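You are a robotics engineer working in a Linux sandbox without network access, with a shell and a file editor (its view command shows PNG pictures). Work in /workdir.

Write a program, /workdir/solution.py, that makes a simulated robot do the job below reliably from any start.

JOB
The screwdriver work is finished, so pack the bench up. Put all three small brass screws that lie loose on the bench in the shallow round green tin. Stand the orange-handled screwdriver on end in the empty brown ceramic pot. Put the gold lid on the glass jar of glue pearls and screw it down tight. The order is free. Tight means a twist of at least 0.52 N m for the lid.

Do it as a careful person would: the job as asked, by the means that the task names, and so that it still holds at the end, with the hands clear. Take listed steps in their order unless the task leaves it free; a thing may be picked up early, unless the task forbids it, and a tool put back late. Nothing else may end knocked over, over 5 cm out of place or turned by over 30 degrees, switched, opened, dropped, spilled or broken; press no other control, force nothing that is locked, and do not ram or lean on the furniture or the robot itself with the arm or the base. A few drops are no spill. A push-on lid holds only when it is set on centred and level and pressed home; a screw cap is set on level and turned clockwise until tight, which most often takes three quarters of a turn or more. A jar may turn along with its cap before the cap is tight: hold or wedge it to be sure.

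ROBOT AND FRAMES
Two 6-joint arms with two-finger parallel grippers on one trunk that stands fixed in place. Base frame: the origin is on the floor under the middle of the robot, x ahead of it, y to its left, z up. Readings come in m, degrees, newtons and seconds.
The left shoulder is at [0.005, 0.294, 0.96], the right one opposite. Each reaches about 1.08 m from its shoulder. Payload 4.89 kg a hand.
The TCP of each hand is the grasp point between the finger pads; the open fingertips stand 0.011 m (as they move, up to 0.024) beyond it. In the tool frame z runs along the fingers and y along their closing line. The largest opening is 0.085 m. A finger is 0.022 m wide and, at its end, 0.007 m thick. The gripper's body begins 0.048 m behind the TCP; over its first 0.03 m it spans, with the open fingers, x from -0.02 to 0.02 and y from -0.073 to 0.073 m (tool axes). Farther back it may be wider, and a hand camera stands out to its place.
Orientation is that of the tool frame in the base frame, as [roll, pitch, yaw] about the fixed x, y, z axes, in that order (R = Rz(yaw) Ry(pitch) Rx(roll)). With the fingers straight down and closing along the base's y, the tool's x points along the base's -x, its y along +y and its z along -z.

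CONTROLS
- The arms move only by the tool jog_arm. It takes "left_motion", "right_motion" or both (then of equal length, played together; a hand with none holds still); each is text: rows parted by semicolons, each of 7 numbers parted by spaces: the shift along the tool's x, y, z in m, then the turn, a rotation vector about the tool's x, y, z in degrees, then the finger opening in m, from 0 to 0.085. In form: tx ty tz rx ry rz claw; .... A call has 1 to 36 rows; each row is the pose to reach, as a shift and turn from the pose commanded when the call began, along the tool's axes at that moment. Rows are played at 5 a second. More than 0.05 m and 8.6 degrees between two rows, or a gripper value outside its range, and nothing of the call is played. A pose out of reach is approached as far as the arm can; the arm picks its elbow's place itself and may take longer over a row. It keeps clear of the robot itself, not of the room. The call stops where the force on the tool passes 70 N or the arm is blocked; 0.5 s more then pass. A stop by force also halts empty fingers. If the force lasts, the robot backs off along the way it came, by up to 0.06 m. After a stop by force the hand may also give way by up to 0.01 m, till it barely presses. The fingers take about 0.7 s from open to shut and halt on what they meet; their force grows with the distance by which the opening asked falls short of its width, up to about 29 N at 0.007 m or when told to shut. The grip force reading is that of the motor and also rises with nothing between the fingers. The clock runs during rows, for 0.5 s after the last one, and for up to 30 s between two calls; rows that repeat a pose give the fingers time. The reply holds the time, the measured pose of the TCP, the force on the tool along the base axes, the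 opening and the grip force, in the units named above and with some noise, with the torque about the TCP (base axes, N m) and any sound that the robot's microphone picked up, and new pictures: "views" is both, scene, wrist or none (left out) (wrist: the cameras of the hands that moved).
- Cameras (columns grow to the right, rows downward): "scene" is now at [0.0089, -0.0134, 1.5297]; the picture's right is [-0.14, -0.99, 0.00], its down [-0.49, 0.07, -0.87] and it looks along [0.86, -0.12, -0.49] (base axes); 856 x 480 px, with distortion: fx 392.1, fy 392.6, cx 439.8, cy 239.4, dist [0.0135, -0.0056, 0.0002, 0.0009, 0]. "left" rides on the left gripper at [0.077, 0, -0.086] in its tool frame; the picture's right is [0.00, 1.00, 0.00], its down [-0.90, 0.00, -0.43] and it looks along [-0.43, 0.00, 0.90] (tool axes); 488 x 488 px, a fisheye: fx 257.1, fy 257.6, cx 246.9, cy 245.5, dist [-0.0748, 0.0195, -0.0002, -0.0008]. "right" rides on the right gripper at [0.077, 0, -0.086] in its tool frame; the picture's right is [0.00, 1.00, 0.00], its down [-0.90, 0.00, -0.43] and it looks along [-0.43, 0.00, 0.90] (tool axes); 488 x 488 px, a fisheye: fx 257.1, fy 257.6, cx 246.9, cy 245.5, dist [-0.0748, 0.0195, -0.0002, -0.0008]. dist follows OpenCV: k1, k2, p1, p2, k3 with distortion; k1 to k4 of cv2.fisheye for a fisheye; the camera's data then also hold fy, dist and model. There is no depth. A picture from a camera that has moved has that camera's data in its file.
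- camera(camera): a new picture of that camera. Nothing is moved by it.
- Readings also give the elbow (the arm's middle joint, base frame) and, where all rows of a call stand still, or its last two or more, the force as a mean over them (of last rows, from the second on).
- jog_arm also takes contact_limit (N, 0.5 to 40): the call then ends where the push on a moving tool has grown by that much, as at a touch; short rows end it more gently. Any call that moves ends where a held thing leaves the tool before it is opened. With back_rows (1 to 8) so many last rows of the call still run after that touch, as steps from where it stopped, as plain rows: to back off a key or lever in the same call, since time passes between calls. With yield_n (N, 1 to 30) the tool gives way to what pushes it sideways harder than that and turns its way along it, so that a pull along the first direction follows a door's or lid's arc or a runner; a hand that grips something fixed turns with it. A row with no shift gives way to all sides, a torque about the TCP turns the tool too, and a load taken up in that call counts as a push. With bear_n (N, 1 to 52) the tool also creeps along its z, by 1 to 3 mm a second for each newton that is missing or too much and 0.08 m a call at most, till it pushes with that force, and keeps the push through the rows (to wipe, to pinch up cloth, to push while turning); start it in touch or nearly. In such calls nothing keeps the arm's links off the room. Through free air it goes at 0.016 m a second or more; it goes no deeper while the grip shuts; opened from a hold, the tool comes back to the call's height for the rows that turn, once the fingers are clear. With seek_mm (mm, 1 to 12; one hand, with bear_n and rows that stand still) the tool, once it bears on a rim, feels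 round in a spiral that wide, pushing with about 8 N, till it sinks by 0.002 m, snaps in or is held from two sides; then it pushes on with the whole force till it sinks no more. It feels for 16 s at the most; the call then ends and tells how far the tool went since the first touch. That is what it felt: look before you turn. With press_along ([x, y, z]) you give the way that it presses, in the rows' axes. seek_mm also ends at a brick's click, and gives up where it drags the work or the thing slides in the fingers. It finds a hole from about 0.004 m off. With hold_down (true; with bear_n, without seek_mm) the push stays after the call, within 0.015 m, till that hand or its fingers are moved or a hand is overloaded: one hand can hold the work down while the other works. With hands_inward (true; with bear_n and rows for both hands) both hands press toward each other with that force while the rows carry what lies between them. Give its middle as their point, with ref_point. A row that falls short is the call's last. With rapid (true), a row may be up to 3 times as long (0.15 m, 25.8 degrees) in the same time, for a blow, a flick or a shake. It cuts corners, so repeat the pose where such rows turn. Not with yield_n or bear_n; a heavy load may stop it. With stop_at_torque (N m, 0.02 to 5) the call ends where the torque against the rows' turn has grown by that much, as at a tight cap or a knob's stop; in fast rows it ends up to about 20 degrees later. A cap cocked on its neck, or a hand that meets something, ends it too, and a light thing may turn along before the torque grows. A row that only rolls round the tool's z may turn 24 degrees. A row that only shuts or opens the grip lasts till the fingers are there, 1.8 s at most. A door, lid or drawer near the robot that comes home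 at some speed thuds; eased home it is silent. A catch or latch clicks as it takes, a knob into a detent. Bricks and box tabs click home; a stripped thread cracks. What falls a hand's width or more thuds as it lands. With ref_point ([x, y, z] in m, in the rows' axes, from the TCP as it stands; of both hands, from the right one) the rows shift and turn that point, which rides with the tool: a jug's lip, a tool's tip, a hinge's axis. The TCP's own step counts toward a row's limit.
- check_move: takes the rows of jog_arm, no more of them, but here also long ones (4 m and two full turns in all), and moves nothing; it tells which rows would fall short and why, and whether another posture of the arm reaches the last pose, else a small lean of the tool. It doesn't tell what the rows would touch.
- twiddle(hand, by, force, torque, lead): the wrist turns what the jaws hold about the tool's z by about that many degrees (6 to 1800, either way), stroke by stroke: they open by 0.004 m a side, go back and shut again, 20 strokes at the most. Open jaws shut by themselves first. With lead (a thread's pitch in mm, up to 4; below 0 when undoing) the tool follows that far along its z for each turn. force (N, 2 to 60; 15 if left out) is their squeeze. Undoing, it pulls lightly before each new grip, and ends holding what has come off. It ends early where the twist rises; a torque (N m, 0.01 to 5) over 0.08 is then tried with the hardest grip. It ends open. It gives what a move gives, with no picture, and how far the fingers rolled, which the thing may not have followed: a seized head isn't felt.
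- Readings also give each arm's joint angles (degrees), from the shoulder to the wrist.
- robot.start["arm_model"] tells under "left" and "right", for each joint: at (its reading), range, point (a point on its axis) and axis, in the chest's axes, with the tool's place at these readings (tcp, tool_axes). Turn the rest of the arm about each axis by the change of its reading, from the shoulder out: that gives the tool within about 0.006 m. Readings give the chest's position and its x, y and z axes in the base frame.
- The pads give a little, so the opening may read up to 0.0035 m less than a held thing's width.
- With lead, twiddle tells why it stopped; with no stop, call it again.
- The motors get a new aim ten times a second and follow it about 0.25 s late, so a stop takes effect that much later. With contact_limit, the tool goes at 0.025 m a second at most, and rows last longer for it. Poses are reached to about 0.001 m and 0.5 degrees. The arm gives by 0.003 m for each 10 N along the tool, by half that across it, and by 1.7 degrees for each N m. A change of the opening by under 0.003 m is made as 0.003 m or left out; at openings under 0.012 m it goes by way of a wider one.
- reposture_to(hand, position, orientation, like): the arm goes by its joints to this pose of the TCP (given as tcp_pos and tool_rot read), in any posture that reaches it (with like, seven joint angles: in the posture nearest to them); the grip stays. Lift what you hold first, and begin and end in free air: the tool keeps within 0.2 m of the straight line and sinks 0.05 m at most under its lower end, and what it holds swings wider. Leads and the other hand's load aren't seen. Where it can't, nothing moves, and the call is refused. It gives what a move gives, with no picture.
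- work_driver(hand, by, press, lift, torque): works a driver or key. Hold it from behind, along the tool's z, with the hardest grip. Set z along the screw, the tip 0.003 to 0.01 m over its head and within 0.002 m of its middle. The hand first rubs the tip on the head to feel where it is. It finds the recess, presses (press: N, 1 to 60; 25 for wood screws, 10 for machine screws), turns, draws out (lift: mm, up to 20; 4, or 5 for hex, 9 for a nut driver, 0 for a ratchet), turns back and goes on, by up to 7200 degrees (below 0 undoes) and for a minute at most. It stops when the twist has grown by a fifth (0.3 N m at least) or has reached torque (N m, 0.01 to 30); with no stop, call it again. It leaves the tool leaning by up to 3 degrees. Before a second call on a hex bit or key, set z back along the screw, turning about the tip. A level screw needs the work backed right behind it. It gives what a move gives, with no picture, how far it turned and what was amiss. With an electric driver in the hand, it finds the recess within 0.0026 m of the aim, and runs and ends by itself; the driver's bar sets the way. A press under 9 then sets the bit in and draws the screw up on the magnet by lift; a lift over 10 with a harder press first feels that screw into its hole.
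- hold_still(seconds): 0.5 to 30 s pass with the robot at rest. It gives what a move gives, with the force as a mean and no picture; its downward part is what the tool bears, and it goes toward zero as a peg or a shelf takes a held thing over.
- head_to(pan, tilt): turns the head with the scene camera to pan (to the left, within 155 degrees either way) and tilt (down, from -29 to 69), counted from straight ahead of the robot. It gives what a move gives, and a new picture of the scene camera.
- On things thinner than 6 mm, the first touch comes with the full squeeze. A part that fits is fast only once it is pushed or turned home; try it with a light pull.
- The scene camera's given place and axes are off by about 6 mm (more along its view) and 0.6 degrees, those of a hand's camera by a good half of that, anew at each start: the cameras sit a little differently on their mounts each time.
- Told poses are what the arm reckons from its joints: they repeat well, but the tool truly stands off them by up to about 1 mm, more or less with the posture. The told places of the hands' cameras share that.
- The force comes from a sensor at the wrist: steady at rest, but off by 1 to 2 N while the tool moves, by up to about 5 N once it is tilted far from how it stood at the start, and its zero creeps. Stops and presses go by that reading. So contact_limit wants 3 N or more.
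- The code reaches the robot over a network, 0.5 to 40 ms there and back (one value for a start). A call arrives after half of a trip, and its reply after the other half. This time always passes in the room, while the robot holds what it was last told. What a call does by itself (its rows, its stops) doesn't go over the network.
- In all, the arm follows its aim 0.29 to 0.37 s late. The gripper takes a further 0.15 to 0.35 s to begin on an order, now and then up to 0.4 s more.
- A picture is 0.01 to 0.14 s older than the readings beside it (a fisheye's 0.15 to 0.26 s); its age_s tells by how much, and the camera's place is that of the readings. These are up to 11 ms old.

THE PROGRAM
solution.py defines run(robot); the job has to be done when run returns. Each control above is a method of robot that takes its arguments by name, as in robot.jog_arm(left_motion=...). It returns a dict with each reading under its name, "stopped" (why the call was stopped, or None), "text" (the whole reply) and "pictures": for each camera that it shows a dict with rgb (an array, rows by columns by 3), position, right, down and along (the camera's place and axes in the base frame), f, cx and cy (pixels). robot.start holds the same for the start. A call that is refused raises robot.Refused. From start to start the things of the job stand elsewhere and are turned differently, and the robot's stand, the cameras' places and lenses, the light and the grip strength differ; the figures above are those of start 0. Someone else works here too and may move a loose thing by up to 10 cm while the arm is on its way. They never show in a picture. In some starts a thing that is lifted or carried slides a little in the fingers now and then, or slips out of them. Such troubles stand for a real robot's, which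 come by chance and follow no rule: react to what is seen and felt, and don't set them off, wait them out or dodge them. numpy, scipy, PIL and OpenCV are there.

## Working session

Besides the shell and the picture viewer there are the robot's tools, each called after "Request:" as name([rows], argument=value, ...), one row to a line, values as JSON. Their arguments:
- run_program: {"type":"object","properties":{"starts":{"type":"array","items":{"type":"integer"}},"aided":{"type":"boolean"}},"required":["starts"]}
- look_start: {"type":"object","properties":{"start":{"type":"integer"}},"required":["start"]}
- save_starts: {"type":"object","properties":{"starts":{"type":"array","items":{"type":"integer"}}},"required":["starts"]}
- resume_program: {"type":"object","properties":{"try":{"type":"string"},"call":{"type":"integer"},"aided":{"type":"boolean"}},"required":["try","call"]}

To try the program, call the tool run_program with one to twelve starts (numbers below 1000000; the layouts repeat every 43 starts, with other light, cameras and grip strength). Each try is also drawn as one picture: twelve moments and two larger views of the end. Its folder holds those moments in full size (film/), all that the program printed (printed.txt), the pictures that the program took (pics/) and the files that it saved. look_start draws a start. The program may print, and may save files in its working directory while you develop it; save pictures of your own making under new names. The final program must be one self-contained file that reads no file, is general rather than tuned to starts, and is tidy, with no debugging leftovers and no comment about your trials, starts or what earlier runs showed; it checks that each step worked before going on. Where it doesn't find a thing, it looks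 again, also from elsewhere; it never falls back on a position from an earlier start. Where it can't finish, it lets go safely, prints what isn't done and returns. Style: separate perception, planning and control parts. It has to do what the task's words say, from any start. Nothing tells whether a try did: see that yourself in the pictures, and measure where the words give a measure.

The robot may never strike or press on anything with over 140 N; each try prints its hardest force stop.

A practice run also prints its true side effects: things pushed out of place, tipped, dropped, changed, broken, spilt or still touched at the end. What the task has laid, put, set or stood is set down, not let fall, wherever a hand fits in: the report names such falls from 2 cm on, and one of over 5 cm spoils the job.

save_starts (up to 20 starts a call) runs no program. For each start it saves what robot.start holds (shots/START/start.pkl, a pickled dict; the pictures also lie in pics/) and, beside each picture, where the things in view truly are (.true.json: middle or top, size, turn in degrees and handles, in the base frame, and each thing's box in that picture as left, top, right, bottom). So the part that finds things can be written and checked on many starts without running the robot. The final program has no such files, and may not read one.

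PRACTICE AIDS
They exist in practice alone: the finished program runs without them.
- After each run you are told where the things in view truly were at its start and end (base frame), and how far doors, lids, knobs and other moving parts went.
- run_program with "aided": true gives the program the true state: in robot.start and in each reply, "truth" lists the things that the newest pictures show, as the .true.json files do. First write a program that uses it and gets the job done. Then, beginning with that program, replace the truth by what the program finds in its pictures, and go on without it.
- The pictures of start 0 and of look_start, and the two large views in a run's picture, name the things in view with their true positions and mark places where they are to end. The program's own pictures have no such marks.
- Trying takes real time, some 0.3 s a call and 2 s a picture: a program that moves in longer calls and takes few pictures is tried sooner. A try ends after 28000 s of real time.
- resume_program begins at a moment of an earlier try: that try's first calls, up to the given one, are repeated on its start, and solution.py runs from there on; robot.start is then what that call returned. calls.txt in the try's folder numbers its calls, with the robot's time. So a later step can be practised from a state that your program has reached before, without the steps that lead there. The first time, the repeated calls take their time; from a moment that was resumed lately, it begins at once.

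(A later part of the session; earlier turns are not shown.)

Request:
run_program(starts=[16,0,7,10,12,15,18,22,27,29,33,36], aided=true)

```text
start 16: the program ran to its end; ended at 307 s after 86 calls; force stops 0; side effects: none; picture: runs/042_start16/film.png
truly, at the start (base frame, m): green tin middle [0.828, -0.293, 0.945], turned -7.0 degrees; spare capstan middle [0.655, -0.341, 0.94], turned 31.0 degrees; spare capstan middle [0.652, 0.147, 0.94], turned 78.0 degrees; cross screwdriver middle [0.71, 0.11, 0.95], turned -90.0 degrees; brush jar middle [0.786, 0.097, 0.977], turned -68.0 degrees; jar of glue pearls middle [0.79, 0.192, 0.989], turned 90.0 degrees
truly, at the end (base frame, m): spare capstan middle [0.838, 0.01, 0.94], turned 12.0 degrees; green tin middle [0.828, -0.293, 0.945], turned -7.0 degrees; spare capstan middle [0.655, -0.341, 0.94], turned 31.0 degrees; spare capstan middle [0.652, 0.147, 0.94], turned 78.0 degrees; cross screwdriver middle [0.78, 0.094, 1.04], turned -163.0 degrees; brush jar middle [0.786, 0.097, 0.977], turned -68.0 degrees; jar of glue pearls middle [0.791, 0.191, 0.989], turned 91.0 degrees
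truly, parts that move: kitchen scale tare button slides from 0 (shut) to 2 (open) mm: -0 at the start, -0 to -0 on the way, -0 at the end; glue pot switch turns from -14 (shut) to 14 (open) degrees: -14 at the start, -14 to -14 on the way, -14 at the end; jacket thermometer needle turns from 0 (shut) to 270 (open) degrees: 0 at the start, 0 to 0 on the way, 0 at the end
hem 0 (array([0.818, 0.063]), -138)
Trouble: the screwdriver did not come to rest at the height where it should.
driver done
calls 86 time 306.8 cpu 142

start 0: the program ran to its end; ended at 309 s after 90 calls; force stops 0; side effects: none; picture: runs/042_start0/film.png
truly, at the start (base frame, m): spare capstan middle [0.835, -0.237, 0.94], turned 62.0 degrees; green tin middle [0.701, -0.42, 0.945], turned 171.0 degrees; spare capstan middle [0.661, -0.144, 0.94], turned 124.0 degrees; spare capstan middle [0.71, 0.0, 0.94], turned 156.0 degrees; cross screwdriver middle [0.612, 0.047, 0.95], turned -102.0 degrees; brush jar middle [0.76, 0.089, 0.977], turned 14.0 degrees; jar of glue pearls middle [0.784, 0.188, 0.989], turned -172.0 degrees; green tape strip middle [0.628, -0.897, 0.99], turned -90.0 degrees
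truly, at the end (base frame, m): spare capstan middle [0.835, -0.237, 0.94], turned 62.0 degrees; green tin middle [0.701, -0.42, 0.945], turned 171.0 degrees; spare capstan middle [0.661, -0.144, 0.94], turned 124.0 degrees; spare capstan middle [0.713, -0.027, 0.939], turned -152.0 degrees; cross screwdriver middle [0.738, 0.083, 1.036], turned -166.0 degrees; brush jar middle [0.76, 0.089, 0.977], turned 13.0 degrees; jar of glue pearls middle [0.784, 0.188, 0.989], turned -172.0 degrees; green tape strip middle [0.628, -0.897, 0.99], turned -90.0 degrees
truly, parts that move: glue pot switch turns from -14 (shut) to 14 (open) degrees: -14 at the start, -14 to -14 on the way, -14 at the end; kitchen scale tare button slides from 0 (shut) to 2 (open) mm: -0 at the start, -0 to -0 on the way, -0 at the end; jacket thermometer needle turns from 0 (shut) to 270 (open) degrees: 0 at the start, 0 to 0 on the way, 0 at the end
hem 0 (array([0.719, 0.097]), -91)
driver done
calls 90 time 308.7 cpu 159

start 7: the program ran to its end; ended at 504 s after 135 calls; force stops 0; side effects: none; picture: runs/042_start7/film.png
truly, at the start (base frame, m): green tin middle [0.898, -0.501, 0.945], turned -4.0 degrees; cross screwdriver middle [0.76, 0.01, 0.95], turned -90.0 degrees; brush jar middle [0.78, -0.236, 0.977], turned 82.0 degrees; jar of glue pearls middle [0.844, 0.055, 0.989], turned -6.0 degrees
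truly, at the end (base frame, m): spare capstan middle [0.779, -0.361, 0.94], turned 177.0 degrees; green tin middle [0.898, -0.501, 0.945], turned -4.0 degrees; spare capstan middle [0.808, -0.111, 0.94], turned 68.0 degrees; cross screwdriver middle [0.779, -0.223, 1.041], turned 82.0 degrees; brush jar middle [0.779, -0.237, 0.977], turned 84.0 degrees; jar of glue pearls middle [0.844, 0.055, 0.989], turned -6.0 degrees
truly, parts that move: glue pot switch turns from -14 (shut) to 14 (open) degrees: -14 at the start, -14 to -14 on the way, -14 at the end; kitchen scale tare button slides from 0 (shut) to 2 (open) mm: -0 at the start, -0 to -0 on the way, -0 at the end; jacket thermometer needle turns from 0 (shut) to 270 (open) degrees: 0 at the start, 0 to 0 on the way, 0 at the end; liner thermometer needle turns from 0 (shut) to 270 (open) degrees: 0 at the start, 0 to 0 on the way, 0 at the end
hem 0 (array([ 0.797, -0.185]), 15)
Trouble: the screwdriver has shifted in the fingers.
Trouble: the screwdriver does not show in the pot.
calls 135 time 504.3 cpu 225

start 10: the program ran to its end; ended at 263 s after 80 calls; force stops 0; side effects: none; picture: runs/042_start10/film.png
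truly, at the start (base frame, m): spare capstan middle [0.677, -0.257, 0.94], turned 170.0 degrees; green tin middle [0.764, -0.442, 0.945], turned -167.0 degrees; spare capstan middle [0.723, -0.224, 0.94], turned 1.0 degrees; cross screwdriver middle [0.656, -0.049, 0.95], turned 81.0 degrees; brush jar middle [0.822, -0.163, 0.977], turned 82.0 degrees; jar of glue pearls middle [0.763, 0.333, 0.989], turned -165.0 degrees; lid middle [0.77, 0.25, 0.942], turned -90.0 degrees
truly, at the end (base frame, m): green tin middle [0.764, -0.442, 0.945], turned -167.0 degrees; spare capstan middle [0.841, -0.08, 0.94], turned 114.0 degrees; cross screwdriver middle [0.824, -0.168, 1.04], turned -83.0 degrees; brush jar middle [0.822, -0.163, 0.977], turned 82.0 degrees; jar of glue pearls middle [0.763, 0.333, 0.989], turned -165.0 degrees
truly, parts that move: glue pot switch turns from -14 (shut) to 14 (open) degrees: -14 at the start, -14 to -14 on the way, -14 at the end; kitchen scale tare button slides from 0 (shut) to 2 (open) mm: -0 at the start, -0 to -0 on the way, -0 at the end; liner thermometer needle turns from 0 (shut) to 270 (open) degrees: 0 at the start, 0 to 0 on the way, 0 at the end; jacket thermometer needle turns from 0 (shut) to 270 (open) degrees: 0 at the start, 0 to 0 on the way, 0 at the end
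hem 0 (array([ 0.785, -0.191]), 135)
Trouble: the screwdriver does not show where it was expected.
driver done
calls 80 time 263.0 cpu 137

start 12: the program ran to its end; ended at 334 s after 93 calls; force stops 0; side effects: none; picture: runs/042_start12/film.png
truly, at the start (base frame, m): green tin middle [0.742, -0.395, 0.945], turned -61.0 degrees; cross screwdriver middle [0.608, 0.093, 0.95], turned 78.0 degrees; brush jar middle [0.731, 0.057, 0.977], turned -12.0 degrees; jar of glue pearls middle [0.714, 0.149, 0.989], turned -83.0 degrees
truly, at the end (base frame, m): spare capstan middle [0.794, -0.035, 0.94], turned -63.0 degrees; green tin middle [0.742, -0.395, 0.945], turned -61.0 degrees; spare capstan middle [0.753, -0.051, 0.94], turned 43.0 degrees; spare capstan middle [0.801, 0.015, 0.94], turned -148.0 degrees; cross screwdriver middle [0.743, 0.062, 1.041], turned 25.0 degrees; brush jar middle [0.731, 0.057, 0.977], turned -13.0 degrees; jar of glue pearls middle [0.712, 0.148, 0.989], turned -87.0 degrees
truly, parts that move: glue pot switch turns from -14 (shut) to 14 (open) degrees: -14 at the start, -14 to -14 on the way, -14 at the end; kitchen scale tare button slides from 0 (shut) to 2 (open) mm: -0 at the start, -0 to -0 on the way, -0 at the end; jacket thermometer needle turns from 0 (shut) to 270 (open) degrees: 0 at the start, 0 to 0 on the way, 0 at the end
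hem 0 (array([0.774, 0.068]), -92)
driver done
calls 93 time 333.7 cpu 167

start 15: the program ran to its end; ended at 314 s after 84 calls; force stops 0; side effects: none; picture: runs/042_start15/film.png
truly, at the start (base frame, m): green tin middle [0.771, -0.422, 0.945], turned 45.0 degrees; spare capstan middle [0.65, -0.374, 0.94], turned 119.0 degrees; spare capstan middle [0.603, 0.084, 0.94], turned -153.0 degrees; cross screwdriver middle [0.667, 0.043, 0.95], turned 97.0 degrees; brush jar middle [0.754, -0.042, 0.977], turned 82.0 degrees; jar of glue pearls middle [0.774, 0.124, 0.989], turned 81.0 degrees
truly, at the end (base frame, m): spare capstan middle [0.856, -0.24, 0.94], turned -79.0 degrees; green tin middle [0.771, -0.422, 0.945], turned 45.0 degrees; spare capstan middle [0.65, -0.374, 0.94], turned 119.0 degrees; spare capstan middle [0.603, 0.084, 0.94], turned -153.0 degrees; cross screwdriver middle [0.773, -0.038, 1.039], turned 23.0 degrees; brush jar middle [0.757, -0.043, 0.977], turned 81.0 degrees; jar of glue pearls middle [0.774, 0.124, 0.989], turned 81.0 degrees
truly, parts that move: glue pot switch turns from -14 (shut) to 14 (open) degrees: -14 at the start, -14 to -14 on the way, -14 at the end; kitchen scale tare button slides from 0 (shut) to 2 (open) mm: -0 at the start, -0 to -0 on the way, -0 at the end; jacket thermometer needle turns from 0 (shut) to 270 (open) degrees: 0 at the start, 0 to 0 on the way, 0 at the end; liner thermometer needle turns from 0 (shut) to 270 (open) degrees: 0 at the start, 0 to 0 on the way, 0 at the end
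hem 0 (array([ 0.706, -0.018]), -148)
driver done
calls 84 time 314.4 cpu 162

start 18: the program ran to its end; ended at 339 s after 94 calls; force stops 0; side effects: none; picture: runs/042_start18/film.png
truly, at the start (base frame, m): green tin middle [0.872, -0.534, 0.945], turned 76.0 degrees; spare capstan middle [0.853, -0.452, 0.94], turned -126.0 degrees; cross screwdriver middle [0.699, 0.036, 0.95], turned -94.0 degrees; brush jar middle [0.889, -0.24, 0.977], turned 6.0 degrees; jar of glue pearls middle [0.858, 0.017, 0.989], turned 111.0 degrees
truly, at the end (base frame, m): green tin middle [0.872, -0.534, 0.945], turned 76.0 degrees; spare capstan middle [0.853, -0.452, 0.94], turned -126.0 degrees; spare capstan middle [0.731, -0.228, 0.94], turned -169.0 degrees; cross screwdriver middle [0.872, -0.252, 1.04], turned -144.0 degrees; brush jar middle [0.889, -0.24, 0.977], turned 7.0 degrees; jar of glue pearls middle [0.858, 0.017, 0.989], turned 111.0 degrees
truly, parts that move: kitchen scale tare button slides from 0 (shut) to 2 (open) mm: -0 at the start, -0 to -0 on the way, -0 at the end; jacket thermometer needle turns from 0 (shut) to 270 (open) degrees: 0 at the start, 0 to 0 on the way, 0 at the end; glue pot switch turns from -14 (shut) to 14 (open) degrees: -14 at the start, -14 to -14 on the way, -14 at the end
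hem 1 (array([ 0.9  , -0.289]), -5)
driver done
calls 94 time 338.9 cpu 153

start 22: the program ran to its end; ended at 269 s after 80 calls; force stops 0; side effects: none; picture: runs/042_start22/film.png
truly, at the start (base frame, m): green tin middle [0.777, -0.402, 0.945], turned -21.0 degrees; cross screwdriver middle [0.68, -0.097, 0.95], turned -122.0 degrees; brush jar middle [0.829, 0.113, 0.977], turned -70.0 degrees; jar of glue pearls middle [0.836, 0.346, 0.989], turned -30.0 degrees
truly, at the end (base frame, m): spare capstan middle [0.75, 0.025, 0.94], turned -16.0 degrees; green tin middle [0.777, -0.402, 0.945], turned -21.0 degrees; cross screwdriver middle [0.821, 0.134, 1.039], turned 112.0 degrees; brush jar middle [0.829, 0.113, 0.977], turned -70.0 degrees; jar of glue pearls middle [0.836, 0.346, 0.989], turned -30.0 degrees
truly, parts that move: glue pot switch turns from -14 (shut) to 14 (open) degrees: -14 at the start, -14 to -14 on the way, -14 at the end; kitchen scale tare button slides from 0 (shut) to 2 (open) mm: -0 at the start, -0 to -0 on the way, -0 at the end; liner thermometer needle turns from 0 (shut) to 270 (open) degrees: 0 at the start, 0 to 0 on the way, 0 at the end; jacket thermometer needle turns from 0 (shut) to 270 (open) degrees: 0 at the start, 0 to 0 on the way, 0 at the end
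hem 0 (array([0.777, 0.105]), -111)
Trouble: the screwdriver slipped in the fingers.
driver done
calls 80 time 269.3 cpu 136

start 27: the program ran to its end; ended at 286 s after 80 calls; force stops 0; side effects: none; picture: runs/042_start27/film.png
truly, at the start (base frame, m): spare capstan middle [0.765, -0.23, 0.94], turned 160.0 degrees; green tin middle [0.725, -0.33, 0.945], turned -56.0 degrees; spare capstan middle [0.896, -0.011, 0.94], turned -63.0 degrees; cross screwdriver middle [0.719, 0.132, 0.95], turned -70.0 degrees; brush jar middle [0.816, -0.107, 0.977], turned 80.0 degrees; jar of glue pearls middle [0.831, 0.096, 0.989], turned 179.0 degrees; lid middle [0.82, 0.25, 0.942], turned -90.0 degrees
truly, at the end (base frame, m): spare capstan middle [0.765, -0.23, 0.94], turned 160.0 degrees; green tin middle [0.725, -0.33, 0.945], turned -56.0 degrees; spare capstan middle [0.9, -0.098, 0.94], turned -132.0 degrees; spare capstan middle [0.896, -0.011, 0.94], turned -63.0 degrees; cross screwdriver middle [0.827, -0.117, 1.041], turned -52.0 degrees; brush jar middle [0.816, -0.107, 0.977], turned 80.0 degrees; jar of glue pearls middle [0.831, 0.096, 0.989], turned 179.0 degrees
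truly, parts that move: glue pot switch turns from -14 (shut) to 14 (open) degrees: -14 at the start, -14 to -14 on the way, -14 at the end; kitchen scale tare button slides from 0 (shut) to 2 (open) mm: -0 at the start, -0 to -0 on the way, -0 at the end; jacket thermometer needle turns from 0 (shut) to 270 (open) degrees: 0 at the start, 0 to 0 on the way, 0 at the end
hem 0 (array([ 0.866, -0.114]), -78)
Trouble: the screwdriver does not show where it was expected.
driver done
calls 80 time 286.1 cpu 151

start 29: the program ran to its end; ended at 264 s after 78 calls; force stops 0; side effects: none; picture: runs/042_start29/film.png
truly, at the start (base frame, m): spare capstan middle [0.628, -0.302, 0.94], turned 15.0 degrees; green tin middle [0.765, -0.389, 0.945], turned -5.0 degrees; spare capstan middle [0.609, -0.221, 0.94], turned 44.0 degrees; spare capstan middle [0.647, -0.134, 0.94], turned -170.0 degrees; cross screwdriver middle [0.66, 0.06, 0.95], turned -90.0 degrees; brush jar middle [0.735, 0.022, 0.977], turned 32.0 degrees; jar of glue pearls middle [0.609, 0.229, 0.989], turned -83.0 degrees
truly, at the end (base frame, m): spare capstan middle [0.628, -0.302, 0.94], turned 15.0 degrees; green tin middle [0.765, -0.389, 0.945], turned -5.0 degrees; spare capstan middle [0.609, -0.221, 0.94], turned 44.0 degrees; spare capstan middle [0.647, -0.134, 0.94], turned -170.0 degrees; cross screwdriver middle [0.745, 0.041, 1.04], turned 61.0 degrees; brush jar middle [0.735, 0.022, 0.977], turned 32.0 degrees; jar of glue pearls middle [0.609, 0.229, 0.989], turned -83.0 degrees
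truly, parts that move: kitchen scale tare button slides from 0 (shut) to 2 (open) mm: -0 at the start, -0 to -0 on the way, -0 at the end; glue pot switch turns from -14 (shut) to 14 (open) degrees: -14 at the start, -14 to -14 on the way, -14 at the end; jacket thermometer needle turns from 0 (shut) to 270 (open) degrees: 0 at the start, 0 to 0 on the way, 0 at the end
hem 0 (array([0.698, 0.065]), -172)
Trouble: the fingers shut to 0.0364 m, which is not the screwdriver.
driver done
calls 78 time 264.3 cpu 143

start 33: the program ran to its end; ended at 476 s after 129 calls; force stops 0; side effects: none; picture: runs/042_start33/film.png
truly, at the start (base frame, m): spare capstan middle [0.665, -0.253, 0.94], turned -6.0 degrees; green tin middle [0.72, -0.351, 0.945], turned 108.0 degrees; spare capstan middle [0.749, -0.213, 0.94], turned -120.0 degrees; spare capstan middle [0.677, -0.091, 0.94], turned -33.0 degrees; cross screwdriver middle [0.664, 0.105, 0.95], turned -101.0 degrees; brush jar middle [0.809, 0.016, 0.977], turned -46.0 degrees; jar of glue pearls middle [0.764, 0.134, 0.989], turned -89.0 degrees
truly, at the end (base frame, m): spare capstan middle [0.665, -0.253, 0.94], turned -6.0 degrees; green tin middle [0.72, -0.351, 0.945], turned 108.0 degrees; spare capstan middle [0.749, -0.213, 0.94], turned -120.0 degrees; spare capstan middle [0.677, -0.091, 0.94], turned -33.0 degrees; cross screwdriver middle [0.803, 0.014, 1.04], turned -163.0 degrees; brush jar middle [0.809, 0.016, 0.977], turned -45.0 degrees; jar of glue pearls middle [0.764, 0.134, 0.989], turned -89.0 degrees
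truly, parts that move: kitchen scale tare button slides from 0 (shut) to 2 (open) mm: -0 at the start, -0 to -0 on the way, -0 at the end; glue pot switch turns from -14 (shut) to 14 (open) degrees: -14 at the start, -14 to -14 on the way, -14 at the end; jacket thermometer needle turns from 0 (shut) to 270 (open) degrees: 0 at the start, 0 to 0 on the way, 0 at the end
hem 0 (array([0.783, 0.059]), 47)
Trouble: the screwdriver does not show where it was expected.
driver done
calls 129 time 476.2 cpu 226

start 36: the program ran to its end; ended at 335 s after 93 calls; force stops 0; side effects: none; picture: runs/042_start36/film.png
truly, at the start (base frame, m): green tin middle [0.764, -0.468, 0.945], turned -120.0 degrees; cross screwdriver middle [0.735, 0.186, 0.95], turned 75.0 degrees; brush jar middle [0.882, -0.181, 0.977], turned -62.0 degrees; jar of glue pearls middle [0.86, 0.332, 0.989], turned -67.0 degrees
truly, at the end (base frame, m): spare capstan middle [0.801, -0.182, 0.94], turned -167.0 degrees; green tin middle [0.764, -0.468, 0.945], turned -120.0 degrees; spare capstan middle [0.799, -0.294, 0.94], turned 107.0 degrees; spare capstan middle [0.781, -0.124, 0.94], turned -171.0 degrees; cross screwdriver middle [0.869, -0.197, 1.04], turned -127.0 degrees; brush jar middle [0.882, -0.181, 0.977], turned -62.0 degrees; jar of glue pearls middle [0.86, 0.332, 0.989], turned -67.0 degrees
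truly, parts that move: glue pot switch turns from -14 (shut) to 14 (open) degrees: -14 at the start, -14 to -14 on the way, -14 at the end; kitchen scale tare button slides from 0 (shut) to 2 (open) mm: -0 at the start, -0 to -0 on the way, -0 at the end; jacket thermometer needle turns from 0 (shut) to 270 (open) degrees: 0 at the start, 0 to 0 on the way, 0 at the end
hem 1 (array([ 0.83 , -0.201]), 137)
driver done
calls 93 time 335.1 cpu 176
```

```bash
cd /workdir; for s in 16 7 10 29; do echo "=== $s"; awk '/find_things/{f=1} f' runs/042_start$s/trace.txt | grep -v -E "^review|screw \(|tin \(|lid \(|jar \(|camera|-> (True|False)$|^relocate|w0.085" | awk '/^transfer/{next} /^  -> (left|right|None)/{l=$0; next} {if(l!=""){print l; l=""} print}' | cut -c1-135; done
```

```text
=== 16
find_things cpu 10
  -> level 0.9343 edge 0.632
     pot (0.7866 0.0965 h0) fit 0.94 err (1 -1) z0.042 yaw+68 tilt0
     screwdriver (0.7100 0.1085 h-90) fit 0.54 err (0 -1) z0.015 yaw-0 tilt0
  -> left (0.7074 0.1810 0.0306 h-86 l-25 r11) o0.047 cost 10.3
pick screwdriver cpu 55
  -> left (0.7074 0.1810 0.0306 h-86 l-25 r11) o0.047 cost 10.3
    28 95s l jog 21  (0.6984 0.1556 0.0849 h-86 l-25 r11) w0.0473 [1.8, 0.2, 1.7] g0 Tz 0.09 
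  -> screwdriver (0.7100 0.1090 h-93) fit 0.55 err (0 -1) z0.015 yaw-3 tilt0
  -> left (0.7112 0.1816 0.0306 h-89 l-25 r11) o0.047 cost 11.4
    30 107s l jog 4  (0.7003 0.1568 0.0844 h-88 l-25 r11) w0.0473 [1.1, 0.3, 1.2] g0 Tz 0.04 
    31 112s l jog 22 c (0.7115 0.1815 0.0302 h-89 l-24 r11) w0.0473 [1.0, -0.7, 1.3] g0 Tz 0.09 
    32 114s l jog 3  (0.7115 0.1815 0.0302 h-89 l-24 r11) w0.0344 [1.3, -0.3, 1.2] g30 Tz 0.09 
    33 115s l jog 4  (0.7112 0.1819 0.0474 h-89 l-25 r11) w0.0344 [1.8, 0.2, -0.4] g30 Tz 0.07 
place cpu 69
    34 123s l jog 30  (0.8698 0.1122 0.0589 h-133 l-25 r12) w0.0315 [-0.9, -0.4, 19.9] g30 Tz -0.01 
    35 124s l jog 2  (0.8696 0.1123 0.0580 h-133 l-25 r12) w0.0315 [-5.8, -2.1, 35.6] g30 Tz -0.02 
    36 125s l jog 2  (0.8695 0.1124 0.0574 h-133 l-25 r12) w0.0323 [-8.6, -1.9, 51.2] g30 Tz -0.21 
    37 126s l jog 18 c (0.8714 0.1120 0.0550 h-134 l-25 r12) w0.0323 [0.4, 0.2, 0.7] g29 Tz -0.03 stopped in row 2 (left hand): the for
    38 127s l jog 2  (0.8700 0.1148 0.0478 h-134 l-24 r11) w0.0319 [0.6, 0.1, 0.7] g30 Tz -0.02 
!! place the screwdriver did not come to rest at the height where it should 
put_back cpu 70
    39 149s l jog 30 c (0.7113 0.1808 0.0548 h-89 l-25 r11) w0.0319 [1.6, -0.5, 0.3] g30 Tz 0.11 
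    40 152s l jog 18 c (0.7120 0.1813 0.0288 h-88 l-24 r11) w0.0319 [1.8, 0.0, 2.0] g30 Tz 0.1 stopped in row 11 (left hand): the force
    41 154s l jog 3  (0.7122 0.1819 0.0283 h-88 l-25 r11) w0.0477 [1.3, -0.4, 0.9] g0 Tz 0.1 
    42 156s l jog 9  (0.7007 0.1573 0.0819 h-88 l-25 r11) w0.0481 [1.9, 0.2, 0.2] g0 Tz 0.09 
survey cpu 71
find_things cpu 80
  ORANGE collar 0 0.83
  ORANGE collar 0 0.71
  ORANGE collar 0 1.00
  ORANGE collar 0 1.00
  ORANGE collar 0 1.00
  ORANGE collar 97 1.00
  ORANGE collar 0 0.84
  ORANGE collar 0 0.00
  ORANGE collar 0 0.11
  ORANGE collar 56 0.90
  ORANGE collar 4 0.61
  ORANGE collar 0 0.52
  -> level 0.9343 edge 0.630
     pot (0.7865 0.0965 h0) fit 0.95 err (0 -1) z0.042 yaw+68 tilt0
     screwdriver (0.7130 0.1055 h-89) fit 0.59 err (1 -3) z0.015 yaw+2 tilt22
stand_driver cpu 124
inspect pot cpu 124
  -> pot (0.7877 0.0963 h0) fit 0.89 err (2 -1) z0.042 yaw+68 tilt0
hemmed_in screwdriver cpu 127
  -> left (0.7064 0.1033 0.0332 h-80 l-23 r22) o0.043 cost 4.0
pick screwdriver cpu 127
  -> left (0.7064 0.1033 0.0332 h-80 l-23 r22) o0.043 cost 4.0
    71 257s l jog 13  (0.6885 0.0785 0.0843 h-80 l-24 r22) w0.0433 [1.4, 0.1, 2.0] g0 Tz 0.04 
  -> screwdriver (0.7115 0.1120 h-91) fit 0.75 err (-1 3) z0.015 yaw-1 tilt22
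  -> left (0.7048 0.1101 0.0332 h-83 l-23 r22) o0.043 cost 3.6
    73 268s l jog 4  (0.6847 0.0854 0.0843 h-83 l-23 r22) w0.0433 [1.5, 0.1, 1.2] g0 Tz 0.05 
    74 273s l jog 22 c (0.7046 0.1101 0.0332 h-83 l-23 r21) w0.0433 [1.8, 0.0, 1.4] g0 Tz 0.09 
    75 275s l jog 3  (0.7047 0.1101 0.0337 h-83 l-23 r21) w0.0265 [2.8, -0.1, 3.1] g30 Tz 0.08 
    76 277s l jog 4  (0.7046 0.1102 0.0501 h-83 l-23 r21) w0.0265 [1.6, -0.3, 0.1] g30 Tz 0.07 
place cpu 138
    77 282s l jog 11  (0.7385 0.0211 0.0496 h-53 l-23 r22) w0.0265 [2.3, -0.2, 0.6] g30 Tz 0.18 
    78 289s l jog 28  (0.7885 0.0962 0.2047 h19 l65 r1) w0.0265 [0.8, 0.0, 1.3] g30 Tz -0.03 
  LOAD screwdriver pic 27 true-expected in tool mm [-3. -1. -2.] tilt 89
  ORANGE butt 336 1.00
  -> pot (0.7854 0.0973 h0) fit 0.95 err (-1 0) z0.042 yaw+68 tilt0
    80 291s l jog 5  (0.7660 0.0909 0.2042 h20 l65 r0) w0.0265 [0.8, -0.1, 1.0] g30 Tz -0.05 
    81 297s l jog 33 c (0.7666 0.0902 0.1045 h19 l66 r0) w0.0265 [1.1, 0.4, 2.7] g30 Tz -0.04 stopped in row 29 (left hand): the force 
  LOAD screwdriver pic 28 true-expected in tool mm [-3. -1. -1.] tilt 90
  ORANGE butt 0 1.00
    83 299s l jog 3  (0.7665 0.0902 0.1045 h19 l66 r0) w0.0397 [0.9, -0.3, 2.0] g0 Tz 0.0 
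    84 302s l jog 9  (0.7153 0.0713 0.1291 h19 l66 r0) w0.0397 [0.6, 0.2, 2.0] g0 Tz -0.09 
  ORANGE collar 421 0.99
    86 307s l jog 22  (0.4172 0.6167 0.3191 h0 l0 r0) w0.0397 [0.3, -0.5, -0.2] g0 Tz -0.01 
=== 7
find_things cpu 11
  -> level 0.9352 edge 0.682
     pot (0.7798 -0.2373 h0) fit 0.97 err (-0 -1) z0.042 yaw-82 tilt0
     screwdriver (0.7605 0.0085 h-89) fit 0.51 err (0 -1) z0.015 yaw+1 tilt0
  -> left (0.7593 0.0956 0.0279 h-89 l30 r0) o0.059 cost 8.8
pick screwdriver cpu 57
  -> left (0.7593 0.0956 0.0279 h-89 l30 r0) o0.059 cost 8.8
    28 94s l jog 23  (0.7617 0.1280 0.0792 h-89 l30 r0) w0.0592 [0.5, -0.9, -0.8] g0 Tz -0.02 
  -> screwdriver (0.7620 -0.0055 h-91) fit 0.49 err (2 -15) z0.015 yaw-1 tilt0
  -> left (0.7613 0.0837 0.0314 h-97 l29 r12) o0.059 cost 9.8
    30 108s l jog 5  (0.7524 0.1138 0.0832 h-97 l29 r11) w0.0592 [0.2, -0.6, -1.4] g0 Tz 0.0 
  -> screwdriver (0.7610 -0.0085 h-91) fit 0.52 err (1 -18) z0.015 yaw-2 tilt0
  -> left (0.7610 0.0807 0.0314 h-98 l29 r12) o0.047 cost 10.0
    32 124s l jog 4  (0.7533 0.1114 0.0820 h-98 l30 r12) w0.0473 [0.4, 0.0, -1.5] g0 Tz -0.01 
    33 129s l jog 22 c (0.7601 0.0804 0.0311 h-98 l29 r12) w0.0473 [0.4, -0.3, -0.6] g0 Tz 0.0 
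    34 131s l jog 3  (0.7601 0.0806 0.0312 h-98 l29 r12) w0.0343 [0.4, 0.1, -0.4] g31 Tz -0.04 
    35 132s l jog 4  (0.7609 0.0804 0.0482 h-98 l29 r12) w0.0343 [0.7, -0.3, -2.3] g31 Tz -0.05 
place cpu 86
    36 139s l jog 29  (0.7116 -0.2104 0.0475 h9 l29 r12) w0.0340 [0.4, 2.5, -1.7] g31 Tz -0.13 
    37 142s l jog 16 c (0.7112 -0.2107 0.0315 h9 l30 r12) w0.0340 [-0.5, 2.0, -0.5] g30 Tz -0.1 stopped in row 8 (left hand): the force
    38 143s l jog 3  (0.7112 -0.2106 0.0315 h9 l30 r12) w0.0480 [-0.3, 2.4, -0.7] g0 Tz -0.14 
    39 146s l jog 9  (0.6851 -0.2272 0.0826 h9 l30 r12) w0.0480 [0.1, 2.9, -0.7] g0 Tz -0.19 
survey cpu 86
find_things cpu 94
  ORANGE collar 0 1.00
  ORANGE collar 0 0.00
  ORANGE collar 0 0.00
  ORANGE collar 0 0.00
  ORANGE collar 0 0.00
  ORANGE collar 0 0.00
  ORANGE collar 0 0.67
  ORANGE collar 0 1.00
  ORANGE collar 48 1.00
  ORANGE collar 18 0.96
  ORANGE collar 0 1.00
  ORANGE collar 0 1.00
  -> level 0.9352 edge 0.678
     pot (0.7795 -0.2374 h0) fit 0.98 err (-1 -1) z0.042 yaw-82 tilt0
     screwdriver (0.7760 -0.1895 h14) fit 0.59 err (-1 -0) z0.015 yaw-2 tilt0
stand_driver cpu 132
inspect pot cpu 132
  -> pot (0.7784 -0.2369 h0) fit 0.98 err (-2 -1) z0.042 yaw-82 tilt0
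hemmed_in screwdriver cpu 135
  -> right (0.7452 0.0895 0.0315 h-85 l-25 r11) o0.055 cost 1.5
pick screwdriver cpu 168
  -> right (0.6984 -0.2089 0.0277 h14 l0 r0) o0.059 cost 7.8
    68 275s r jog 12  (0.6988 -0.2096 0.0878 h14 l0 r0) w0.0592 [-0.8, -0.4, 0.4] g0 Tz 0.0 
  -> screwdriver (0.7825 -0.1880 h14) fit 0.81 err (5 1) z0.015 yaw-1 tilt0
  -> right (0.7051 -0.2084 0.0277 h15 l0 r0) o0.059 cost 7.6
    70 281s r jog 4  (0.7052 -0.2082 0.0872 h15 l0 r0) w0.0592 [-1.3, -0.4, -0.1] g0 Tz -0.01 
    71 286s r jog 22 c (0.7054 -0.2084 0.0278 h15 l0 r0) w0.0592 [-0.4, -0.7, 0.2] g0 Tz -0.01 
    72 288s r jog 3  (0.7054 -0.2084 0.0280 h15 l0 r0) w0.0331 [-0.4, -0.3, 0.6] g31 Tz 0.0 
    73 290s r jog 4  (0.7054 -0.2083 0.0447 h15 l0 r0) w0.0331 [-1.4, -0.8, -1.1] g31 Tz -0.02 
place cpu 174
    74 297s r jog 30  (0.7478 -0.0506 0.0455 h90 l0 r0) w0.0324 [-0.7, -1.3, -0.9] g30 Tz -0.01 
    75 299s r jog 16 c (0.7482 -0.0499 0.0282 h90 l0 r0) w0.0324 [-0.9, -0.4, 1.7] g31 Tz -0.01 stopped in row 8 (right hand): the forc
    76 301s r jog 3  (0.7481 -0.0498 0.0282 h90 l-1 r0) w0.0460 [-0.6, 0.0, -0.1] g0 Tz 0.0 
    77 303s r jog 9  (0.7478 -0.0498 0.0881 h90 l-1 r0) w0.0460 [-0.8, 0.2, -0.5] g0 Tz -0.02 
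pick screwdriver cpu 175
  -> right (0.7458 0.0305 0.0320 h85 l-25 r-11) o0.055 cost 1.2
    78 307s r jog 11  (0.7366 0.0565 0.0865 h85 l-24 r-11) w0.0552 [-0.8, -1.1, -0.6] g0 Tz 0.07 
  -> screwdriver (0.7466 0.0205 h90) fit 0.83 err (-3 -63) z0.015 yaw-1 tilt1
  -> right (0.7438 0.0210 0.0315 h85 l-25 r-11) o0.055 cost 0.8
    80 312s r jog 4  (0.7346 0.0461 0.0844 h85 l-24 r-11) w0.0552 [-0.2, -0.4, -0.4] g0 Tz 0.02 
    81 318s r jog 22 c (0.7436 0.0208 0.0315 h85 l-24 r-11) w0.0552 [-0.9, -0.2, 0.2] g0 Tz 0.07 
    82 319s r jog 3  (0.7435 0.0206 0.0322 h85 l-24 r-11) w0.0324 [-1.8, -0.9, 0.3] g30 Tz 0.12 
    83 321s r jog 4  (0.7438 0.0212 0.0491 h85 l-25 r-11) w0.0324 [-1.2, -1.2, -1.2] g30 Tz 0.1 
place cpu 180
    84 326s r jog 22  (0.8536 -0.1364 0.0487 h85 l-25 r-11) w0.0319 [-0.7, -1.2, -1.4] g30 Tz 0.06 
    85 334s r jog 30  (0.7782 -0.2333 0.2032 h99 l65 r1) w0.0319 [-0.7, 1.5, -2.1] g31 Tz -0.04 
  LOAD screwdriver pic 29 true-expected in tool mm [-41.  -1. -54.] tilt 115
  ORANGE butt 0 1.00
!! place the screwdriver has shifted in the fingers 
!! stand_driver the screwdriver has shifted in the fingers 
put_back cpu 182
    87 349s r jog 26 c (0.7434 0.0208 0.0574 h85 l-24 r-11) w0.0319 [-1.1, -0.7, -1.7] g31 Tz 0.08 
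    88 351s r jog 18 c (0.7436 0.0203 0.0359 h85 l-24 r-11) w0.0319 [-0.4, -0.7, -0.3] g30 Tz 0.05 stopped in row 7 (right hand): the f
    89 353s r jog 3  (0.7436 0.0203 0.0359 h85 l-24 r-11) w0.0460 [-0.5, -0.6, -0.7] g0 Tz 0.04 
    90 356s r jog 9  (0.7341 0.0458 0.0894 h85 l-24 r-11) w0.0460 [-0.8, -0.7, -1.0] g0 Tz 0.06 
survey cpu 183
    91 361s r jog 26  (0.4182 -0.6164 0.3201 h0 l0 r0) w0.0460 [-0.7, -0.2, -0.2] g0 Tz -0.01 
find_things cpu 189
  ORANGE collar 0 1.00
  ORANGE collar 0 0.00
  ORANGE collar 0 0.47
  ORANGE collar 0 0.57
  ORANGE collar 0 0.67
  ORANGE collar 0 0.59
  ORANGE collar 0 0.86
  ORANGE collar 0 0.19
  ORANGE collar 1 1.00
  ORANGE collar 3 1.00
  ORANGE collar 0 1.00
  ORANGE collar 0 1.00
  -> level 0.9352 edge 0.680
     pot (0.7799 -0.2372 h0) fit 0.96 err (-0 -1) z0.042 yaw-82 tilt0
     screwdriver (0.7425 0.0950 h91) fit 0.53 err (1 1) z0.015 yaw-1 tilt0
stand_driver cpu 214
inspect pot cpu 214
  -> pot (0.7783 -0.2373 h0) fit 0.93 err (-2 -1) z0.042 yaw-82 tilt0
hemmed_in screwdriver cpu 216
  -> right (0.7399 0.0921 0.0311 h89 l-15 r-10) o0.055 cost 1.9
pick screwdriver cpu 218
  -> right (0.7399 0.0921 0.0311 h89 l-15 r-10) o0.055 cost 1.9
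    120 461s r jog 14  (0.7282 0.1070 0.0889 h89 l-15 r-10) w0.0552 [-0.9, 0.0, -1.1] g0 Tz 0.02 
  -> screwdriver (0.7405 0.0900 h93) fit 0.85 err (-1 -4) z0.015 yaw+1 tilt0
  -> right (0.7380 0.0870 0.0311 h91 l-15 r-10) o0.055 cost 1.7
    122 465s r jog 4  (0.7274 0.1015 0.0881 h91 l-15 r-10) w0.0552 [-1.7, -0.3, -1.4] g0 Tz 0.05 
    123 470s r jog 22 c (0.7377 0.0869 0.0312 h91 l-15 r-10) w0.0552 [-1.3, 0.2, 0.6] g0 Tz 0.04 
    124 472s r jog 3  (0.7376 0.0869 0.0315 h91 l-15 r-10) w0.0260 [-1.4, 0.0, 0.0] g31 Tz 0.04 
    125 473s r jog 4  (0.7379 0.0877 0.0479 h91 l-15 r-10) w0.0260 [-1.3, -1.3, -2.4] g31 Tz 0.05 
place cpu 223
    126 480s r jog 25  (0.8528 -0.1629 0.0481 h91 l-15 r-10) w0.0260 [-1.5, -0.4, -1.2] g31 Tz 0.06 
    127 486s r jog 30  (0.7795 -0.2403 0.2000 h99 l75 r1) w0.0260 [-1.0, 0.8, -3.2] g32 Tz -0.1 
  LOAD screwdriver pic 44 true-expected in tool mm [-6. -1.  1.] tilt 94
  ORANGE butt 293 1.00
  -> pot (0.7773 -0.2371 h0) fit 0.99 err (-3 -1) z0.042 yaw-82 tilt0
    129 488s r jog 4  (0.7796 -0.2529 0.2005 h100 l75 r0) w0.0260 [-0.9, 1.1, -3.3] g31 Tz -0.08 
    130 495s r jog 33 c (0.7802 -0.2525 0.0971 h99 l75 r1) w0.0260 [-0.2, 0.8, -1.2] g30 Tz -0.06 stopped in row 30 (right hand): the f
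  LOAD screwdriver pic 45 true-expected in tool mm [-6. -1.  1.] tilt 94
  ORANGE butt 0 1.00
    132 496s r jog 3  (0.7803 -0.2518 0.0981 h99 l75 r1) w0.0376 [-0.9, 2.7, 0.5] g0 Tz -0.18 
    133 499s r jog 9  (0.7906 -0.3098 0.1118 h99 l75 r1) w0.0384 [-0.6, 1.3, -2.5] g0 Tz -0.03 
  ORANGE collar 176 0.96
!! stand_driver the screwdriver does not show in the pot 
    135 504s r jog 22  (0.4175 -0.6170 0.3205 h0 l0 r0) w0.0384 [-0.3, -0.2, -0.4] g0 Tz -0.01 
=== 10
find_things cpu 11
  -> level 0.9347 edge 0.632
     pot (0.8223 -0.1622 h0) fit 0.97 err (0 1) z0.042 yaw-82 tilt0
     screwdriver (0.6575 -0.0455 h80) fit 0.46 err (1 4) z0.015 yaw-0 tilt0
  -> right (0.6452 -0.1213 0.0272 h81 l-15 r0) o0.059 cost 5.0
pick screwdriver cpu 57
  -> right (0.6452 -0.1213 0.0272 h81 l-15 r0) o0.059 cost 5.0
    28 95s r jog 22  (0.6492 -0.1069 0.0829 h81 l-15 r0) w0.0592 [-0.5, 0.1, -0.2] g0 Tz 0.03 
!! relocate the screwdriver does not show where it was expected {'screw': [([0.677, -0.257, 0.94], 0), ([0.841, -0.08, 0.94], 0), ([0.7
inspect screwdriver cpu 67
!! relocate the screwdriver does not show where it was expected {'tin': [([0.764, -0.442, 0.945], 0)], 'screw': [([0.841, -0.08, 0.94],
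!! relocate the screwdriver does not show where it was expected {'tin': [([0.764, -0.442, 0.945], 0)], 'screw': [([0.841, -0.08, 0.94],
!! relocate the screwdriver does not show where it was expected {'screw': [([0.677, -0.257, 0.94], 0), ([0.841, -0.08, 0.94], 0), ([0.7
!! inspect the screwdriver does not show where it was expected 
!! pick the screwdriver does not show where it was expected 
survey cpu 76
find_things cpu 85
  -> level 0.9347 edge 0.630
     pot (0.8224 -0.1621 h0) fit 0.98 err (0 1) z0.042 yaw-82 tilt0
     screwdriver (0.7260 -0.0975 h71) fit 0.50 err (2 1) z0.015 yaw-0 tilt0
stand_driver cpu 125
inspect pot cpu 125
  -> pot (0.8228 -0.1624 h0) fit 0.93 err (1 1) z0.042 yaw-82 tilt0
hemmed_in screwdriver cpu 127
  -> right (0.7256 -0.0987 0.0276 h72 l-25 r0) o0.055 cost 0.3
pick screwdriver cpu 129
  -> right (0.7256 -0.0987 0.0276 h72 l-25 r0) o0.055 cost 0.3
    65 222s r jog 11  (0.7338 -0.0745 0.0815 h72 l-25 r0) w0.0552 [0.1, 0.0, 0.3] g0 Tz -0.01 
  -> screwdriver (0.7245 -0.0975 h71) fit 0.68 err (0 1) z0.015 yaw-0 tilt0
  -> right (0.7241 -0.0987 0.0276 h72 l-25 r0) o0.055 cost 0.0
    67 228s r jog 4  (0.7320 -0.0746 0.0826 h72 l-25 r0) w0.0552 [-0.3, 0.4, -0.2] g0 Tz 0.02 
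    68 233s r jog 22 c (0.7246 -0.0994 0.0276 h72 l-25 r0) w0.0552 [-0.4, 0.2, 0.2] g0 Tz 0.04 
    69 234s r jog 3  (0.7245 -0.0990 0.0276 h72 l-25 r0) w0.0273 [0.1, 1.0, 0.4] g31 Tz 0.02 
    70 236s r jog 4  (0.7242 -0.0995 0.0444 h72 l-25 r0) w0.0273 [-0.8, 0.3, -1.2] g32 Tz 0.05 
place cpu 135
    71 238s r jog 6  (0.7731 -0.0869 0.0440 h72 l-25 r0) w0.0273 [-0.3, 0.2, -0.6] g32 Tz 0.04 
    72 245s r jog 29  (0.8205 -0.1527 0.2018 h101 l65 r0) w0.0273 [0.7, -0.8, 0.0] g33 Tz 0.09 
  LOAD screwdriver pic 30 true-expected in tool mm [-0.  0.  1.] tilt 89
  ORANGE butt 323 1.00
  -> pot (0.8229 -0.1625 h0) fit 0.88 err (1 0) z0.042 yaw-82 tilt0
    74 248s r jog 5  (0.8247 -0.1754 0.2017 h100 l65 r0) w0.0273 [1.3, -0.1, -0.1] g32 Tz 0.19 
    75 254s r jog 33 c (0.8251 -0.1743 0.1042 h100 l65 r1) w0.0273 [1.0, -0.5, 1.5] g32 Tz 0.16 stopped in row 26 (right hand): the for
  LOAD screwdriver pic 31 true-expected in tool mm [-0. -0. -0.] tilt 90
  ORANGE butt 0 1.00
    77 255s r jog 3  (0.8250 -0.1743 0.1042 h100 l65 r1) w0.0400 [1.1, -0.4, 0.8] g0 Tz 0.18 
    78 258s r jog 9  (0.8345 -0.2274 0.1297 h100 l65 r0) w0.0400 [1.0, -0.8, 0.8] g0 Tz 0.13 
  ORANGE collar 413 0.98
    80 263s r jog 21  (0.4163 -0.6157 0.3201 h0 l0 r0) w0.0400 [-0.5, 0.1, -0.1] g0 Tz 0.0 
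=== 29
find_things cpu 12
  -> level 0.9360 edge 0.580
     pot (0.7354 0.0209 h0) fit 1.01 err (0 -1) z0.042 yaw-32 tilt0
     screwdriver (0.6610 0.0585 h-88) fit 0.53 err (1 -1) z0.015 yaw+1 tilt0
  -> left (0.6544 0.0563 0.0348 h-80 l-23 r22) o0.043 cost 7.9
pick screwdriver cpu 62
  -> left (0.6544 0.0563 0.0348 h-80 l-23 r22) o0.043 cost 7.9
    28 96s l jog 22  (0.6337 0.0303 0.0854 h-80 l-23 r22) w0.0431 [-1.3, 0.5, -0.6] g0 Tz -0.07 
  -> screwdriver (0.6580 0.0605 h-91) fit 0.78 err (-2 1) z0.015 yaw-2 tilt0
  -> left (0.6513 0.0586 0.0348 h-83 l-23 r22) o0.055 cost 7.1
    30 105s l jog 4  (0.6325 0.0345 0.0857 h-83 l-23 r22) w0.0552 [-1.3, 0.5, -0.6] g0 Tz -0.09 
    31 110s l jog 22 c (0.6512 0.0583 0.0347 h-83 l-23 r22) w0.0552 [-1.2, 0.3, -0.8] g0 Tz -0.06 
    32 112s l jog 3  (0.6511 0.0584 0.0347 h-83 l-24 r22) w0.0364 [-1.8, 0.8, -0.6] g37 Tz -0.09 
    33 114s l jog 3  (0.6511 0.0584 0.0347 h-83 l-24 r22) w0.0552 [-1.1, 0.1, -0.9] g0 Tz -0.06 
    34 115s l jog 6  (0.6316 0.0340 0.0856 h-83 l-24 r22) w0.0552 [-0.8, 0.5, -1.5] g0 Tz -0.08 
!! pick the fingers shut to 0.0364 m, which is not the screwdriver 
survey cpu 75
find_things cpu 84
  -> level 0.9360 edge 0.580
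     pot (0.7347 0.0216 h0) fit 0.97 err (-0 -0) z0.042 yaw-32 tilt0
     screwdriver (0.6435 -0.0035 h-101) fit 0.47 err (-1 0) z0.015 yaw+1 tilt0
stand_driver cpu 130
inspect pot cpu 130
  -> pot (0.7356 0.0199 h0) fit 0.94 err (1 -2) z0.042 yaw-32 tilt0
hemmed_in screwdriver cpu 133
  -> left (0.6437 -0.0023 0.0289 h-101 l-25 r0) o0.055 cost 0.2
pick screwdriver cpu 133
  -> left (0.6437 -0.0023 0.0289 h-101 l-25 r0) o0.055 cost 0.2
    63 218s l jog 10  (0.6393 -0.0272 0.0831 h-101 l-25 r0) w0.0552 [-0.4, 0.1, -0.6] g0 Tz -0.02 
  -> screwdriver (0.6465 -0.0015 h-102) fit 0.80 err (2 2) z0.015 yaw-1 tilt0
  -> left (0.6468 -0.0003 0.0289 h-103 l-25 r0) o0.055 cost 0.0
    65 224s l jog 4  (0.6413 -0.0250 0.0833 h-102 l-25 r0) w0.0552 [-0.8, 0.3, 0.0] g0 Tz -0.06 
    66 229s l jog 22 c (0.6467 -0.0003 0.0289 h-102 l-25 r0) w0.0552 [-0.6, 0.1, 0.2] g0 Tz -0.03 
    67 230s l jog 3  (0.6466 -0.0004 0.0292 h-102 l-25 r0) w0.0272 [-1.2, -0.2, 0.8] g37 Tz -0.04 
    68 232s l jog 4  (0.6465 -0.0001 0.0459 h-102 l-25 r0) w0.0272 [-0.8, -0.2, -1.5] g37 Tz -0.05 
place cpu 138
    69 238s l jog 16  (0.7109 0.1443 0.0452 h-162 l-25 r0) w0.0272 [-0.7, 0.7, -0.5] g37 Tz -0.05 
    70 246s l jog 32  (0.7332 0.0118 0.2029 h-110 l65 r0) w0.0272 [2.5, 0.3, 0.7] g37 Tz -0.23 
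  LOAD screwdriver pic 27 true-expected in tool mm [-3.  0. -1.] tilt 90
  ORANGE butt 326 1.00
  -> pot (0.7366 0.0214 h0) fit 0.68 err (2 -1) z0.042 yaw-32 tilt0
    72 248s l jog 5  (0.7404 0.0328 0.2027 h-109 l65 r-1) w0.0272 [2.2, -0.2, 0.3] g37 Tz -0.22 
    73 255s l jog 33 c (0.7416 0.0340 0.1023 h-110 l65 r0) w0.0272 [2.7, 0.1, 2.1] g36 Tz -0.25 stopped in row 28 (left hand): the forc
  LOAD screwdriver pic 28 true-expected in tool mm [-3.  0. -0.] tilt 90
  ORANGE butt 0 1.00
    75 256s l jog 3  (0.7414 0.0338 0.1022 h-110 l65 r0) w0.0400 [1.7, 0.3, 0.8] g0 Tz -0.25 
    76 259s l jog 9  (0.7596 0.0853 0.1279 h-110 l65 r0) w0.0400 [2.1, -0.1, 0.7] g0 Tz -0.2 
  ORANGE collar 489 0.96
    78 264s l jog 23  (0.4155 0.6150 0.3188 h0 l0 r0) w0.0400 [0.0, -0.8, 0.2] g0 Tz 0.01 
```

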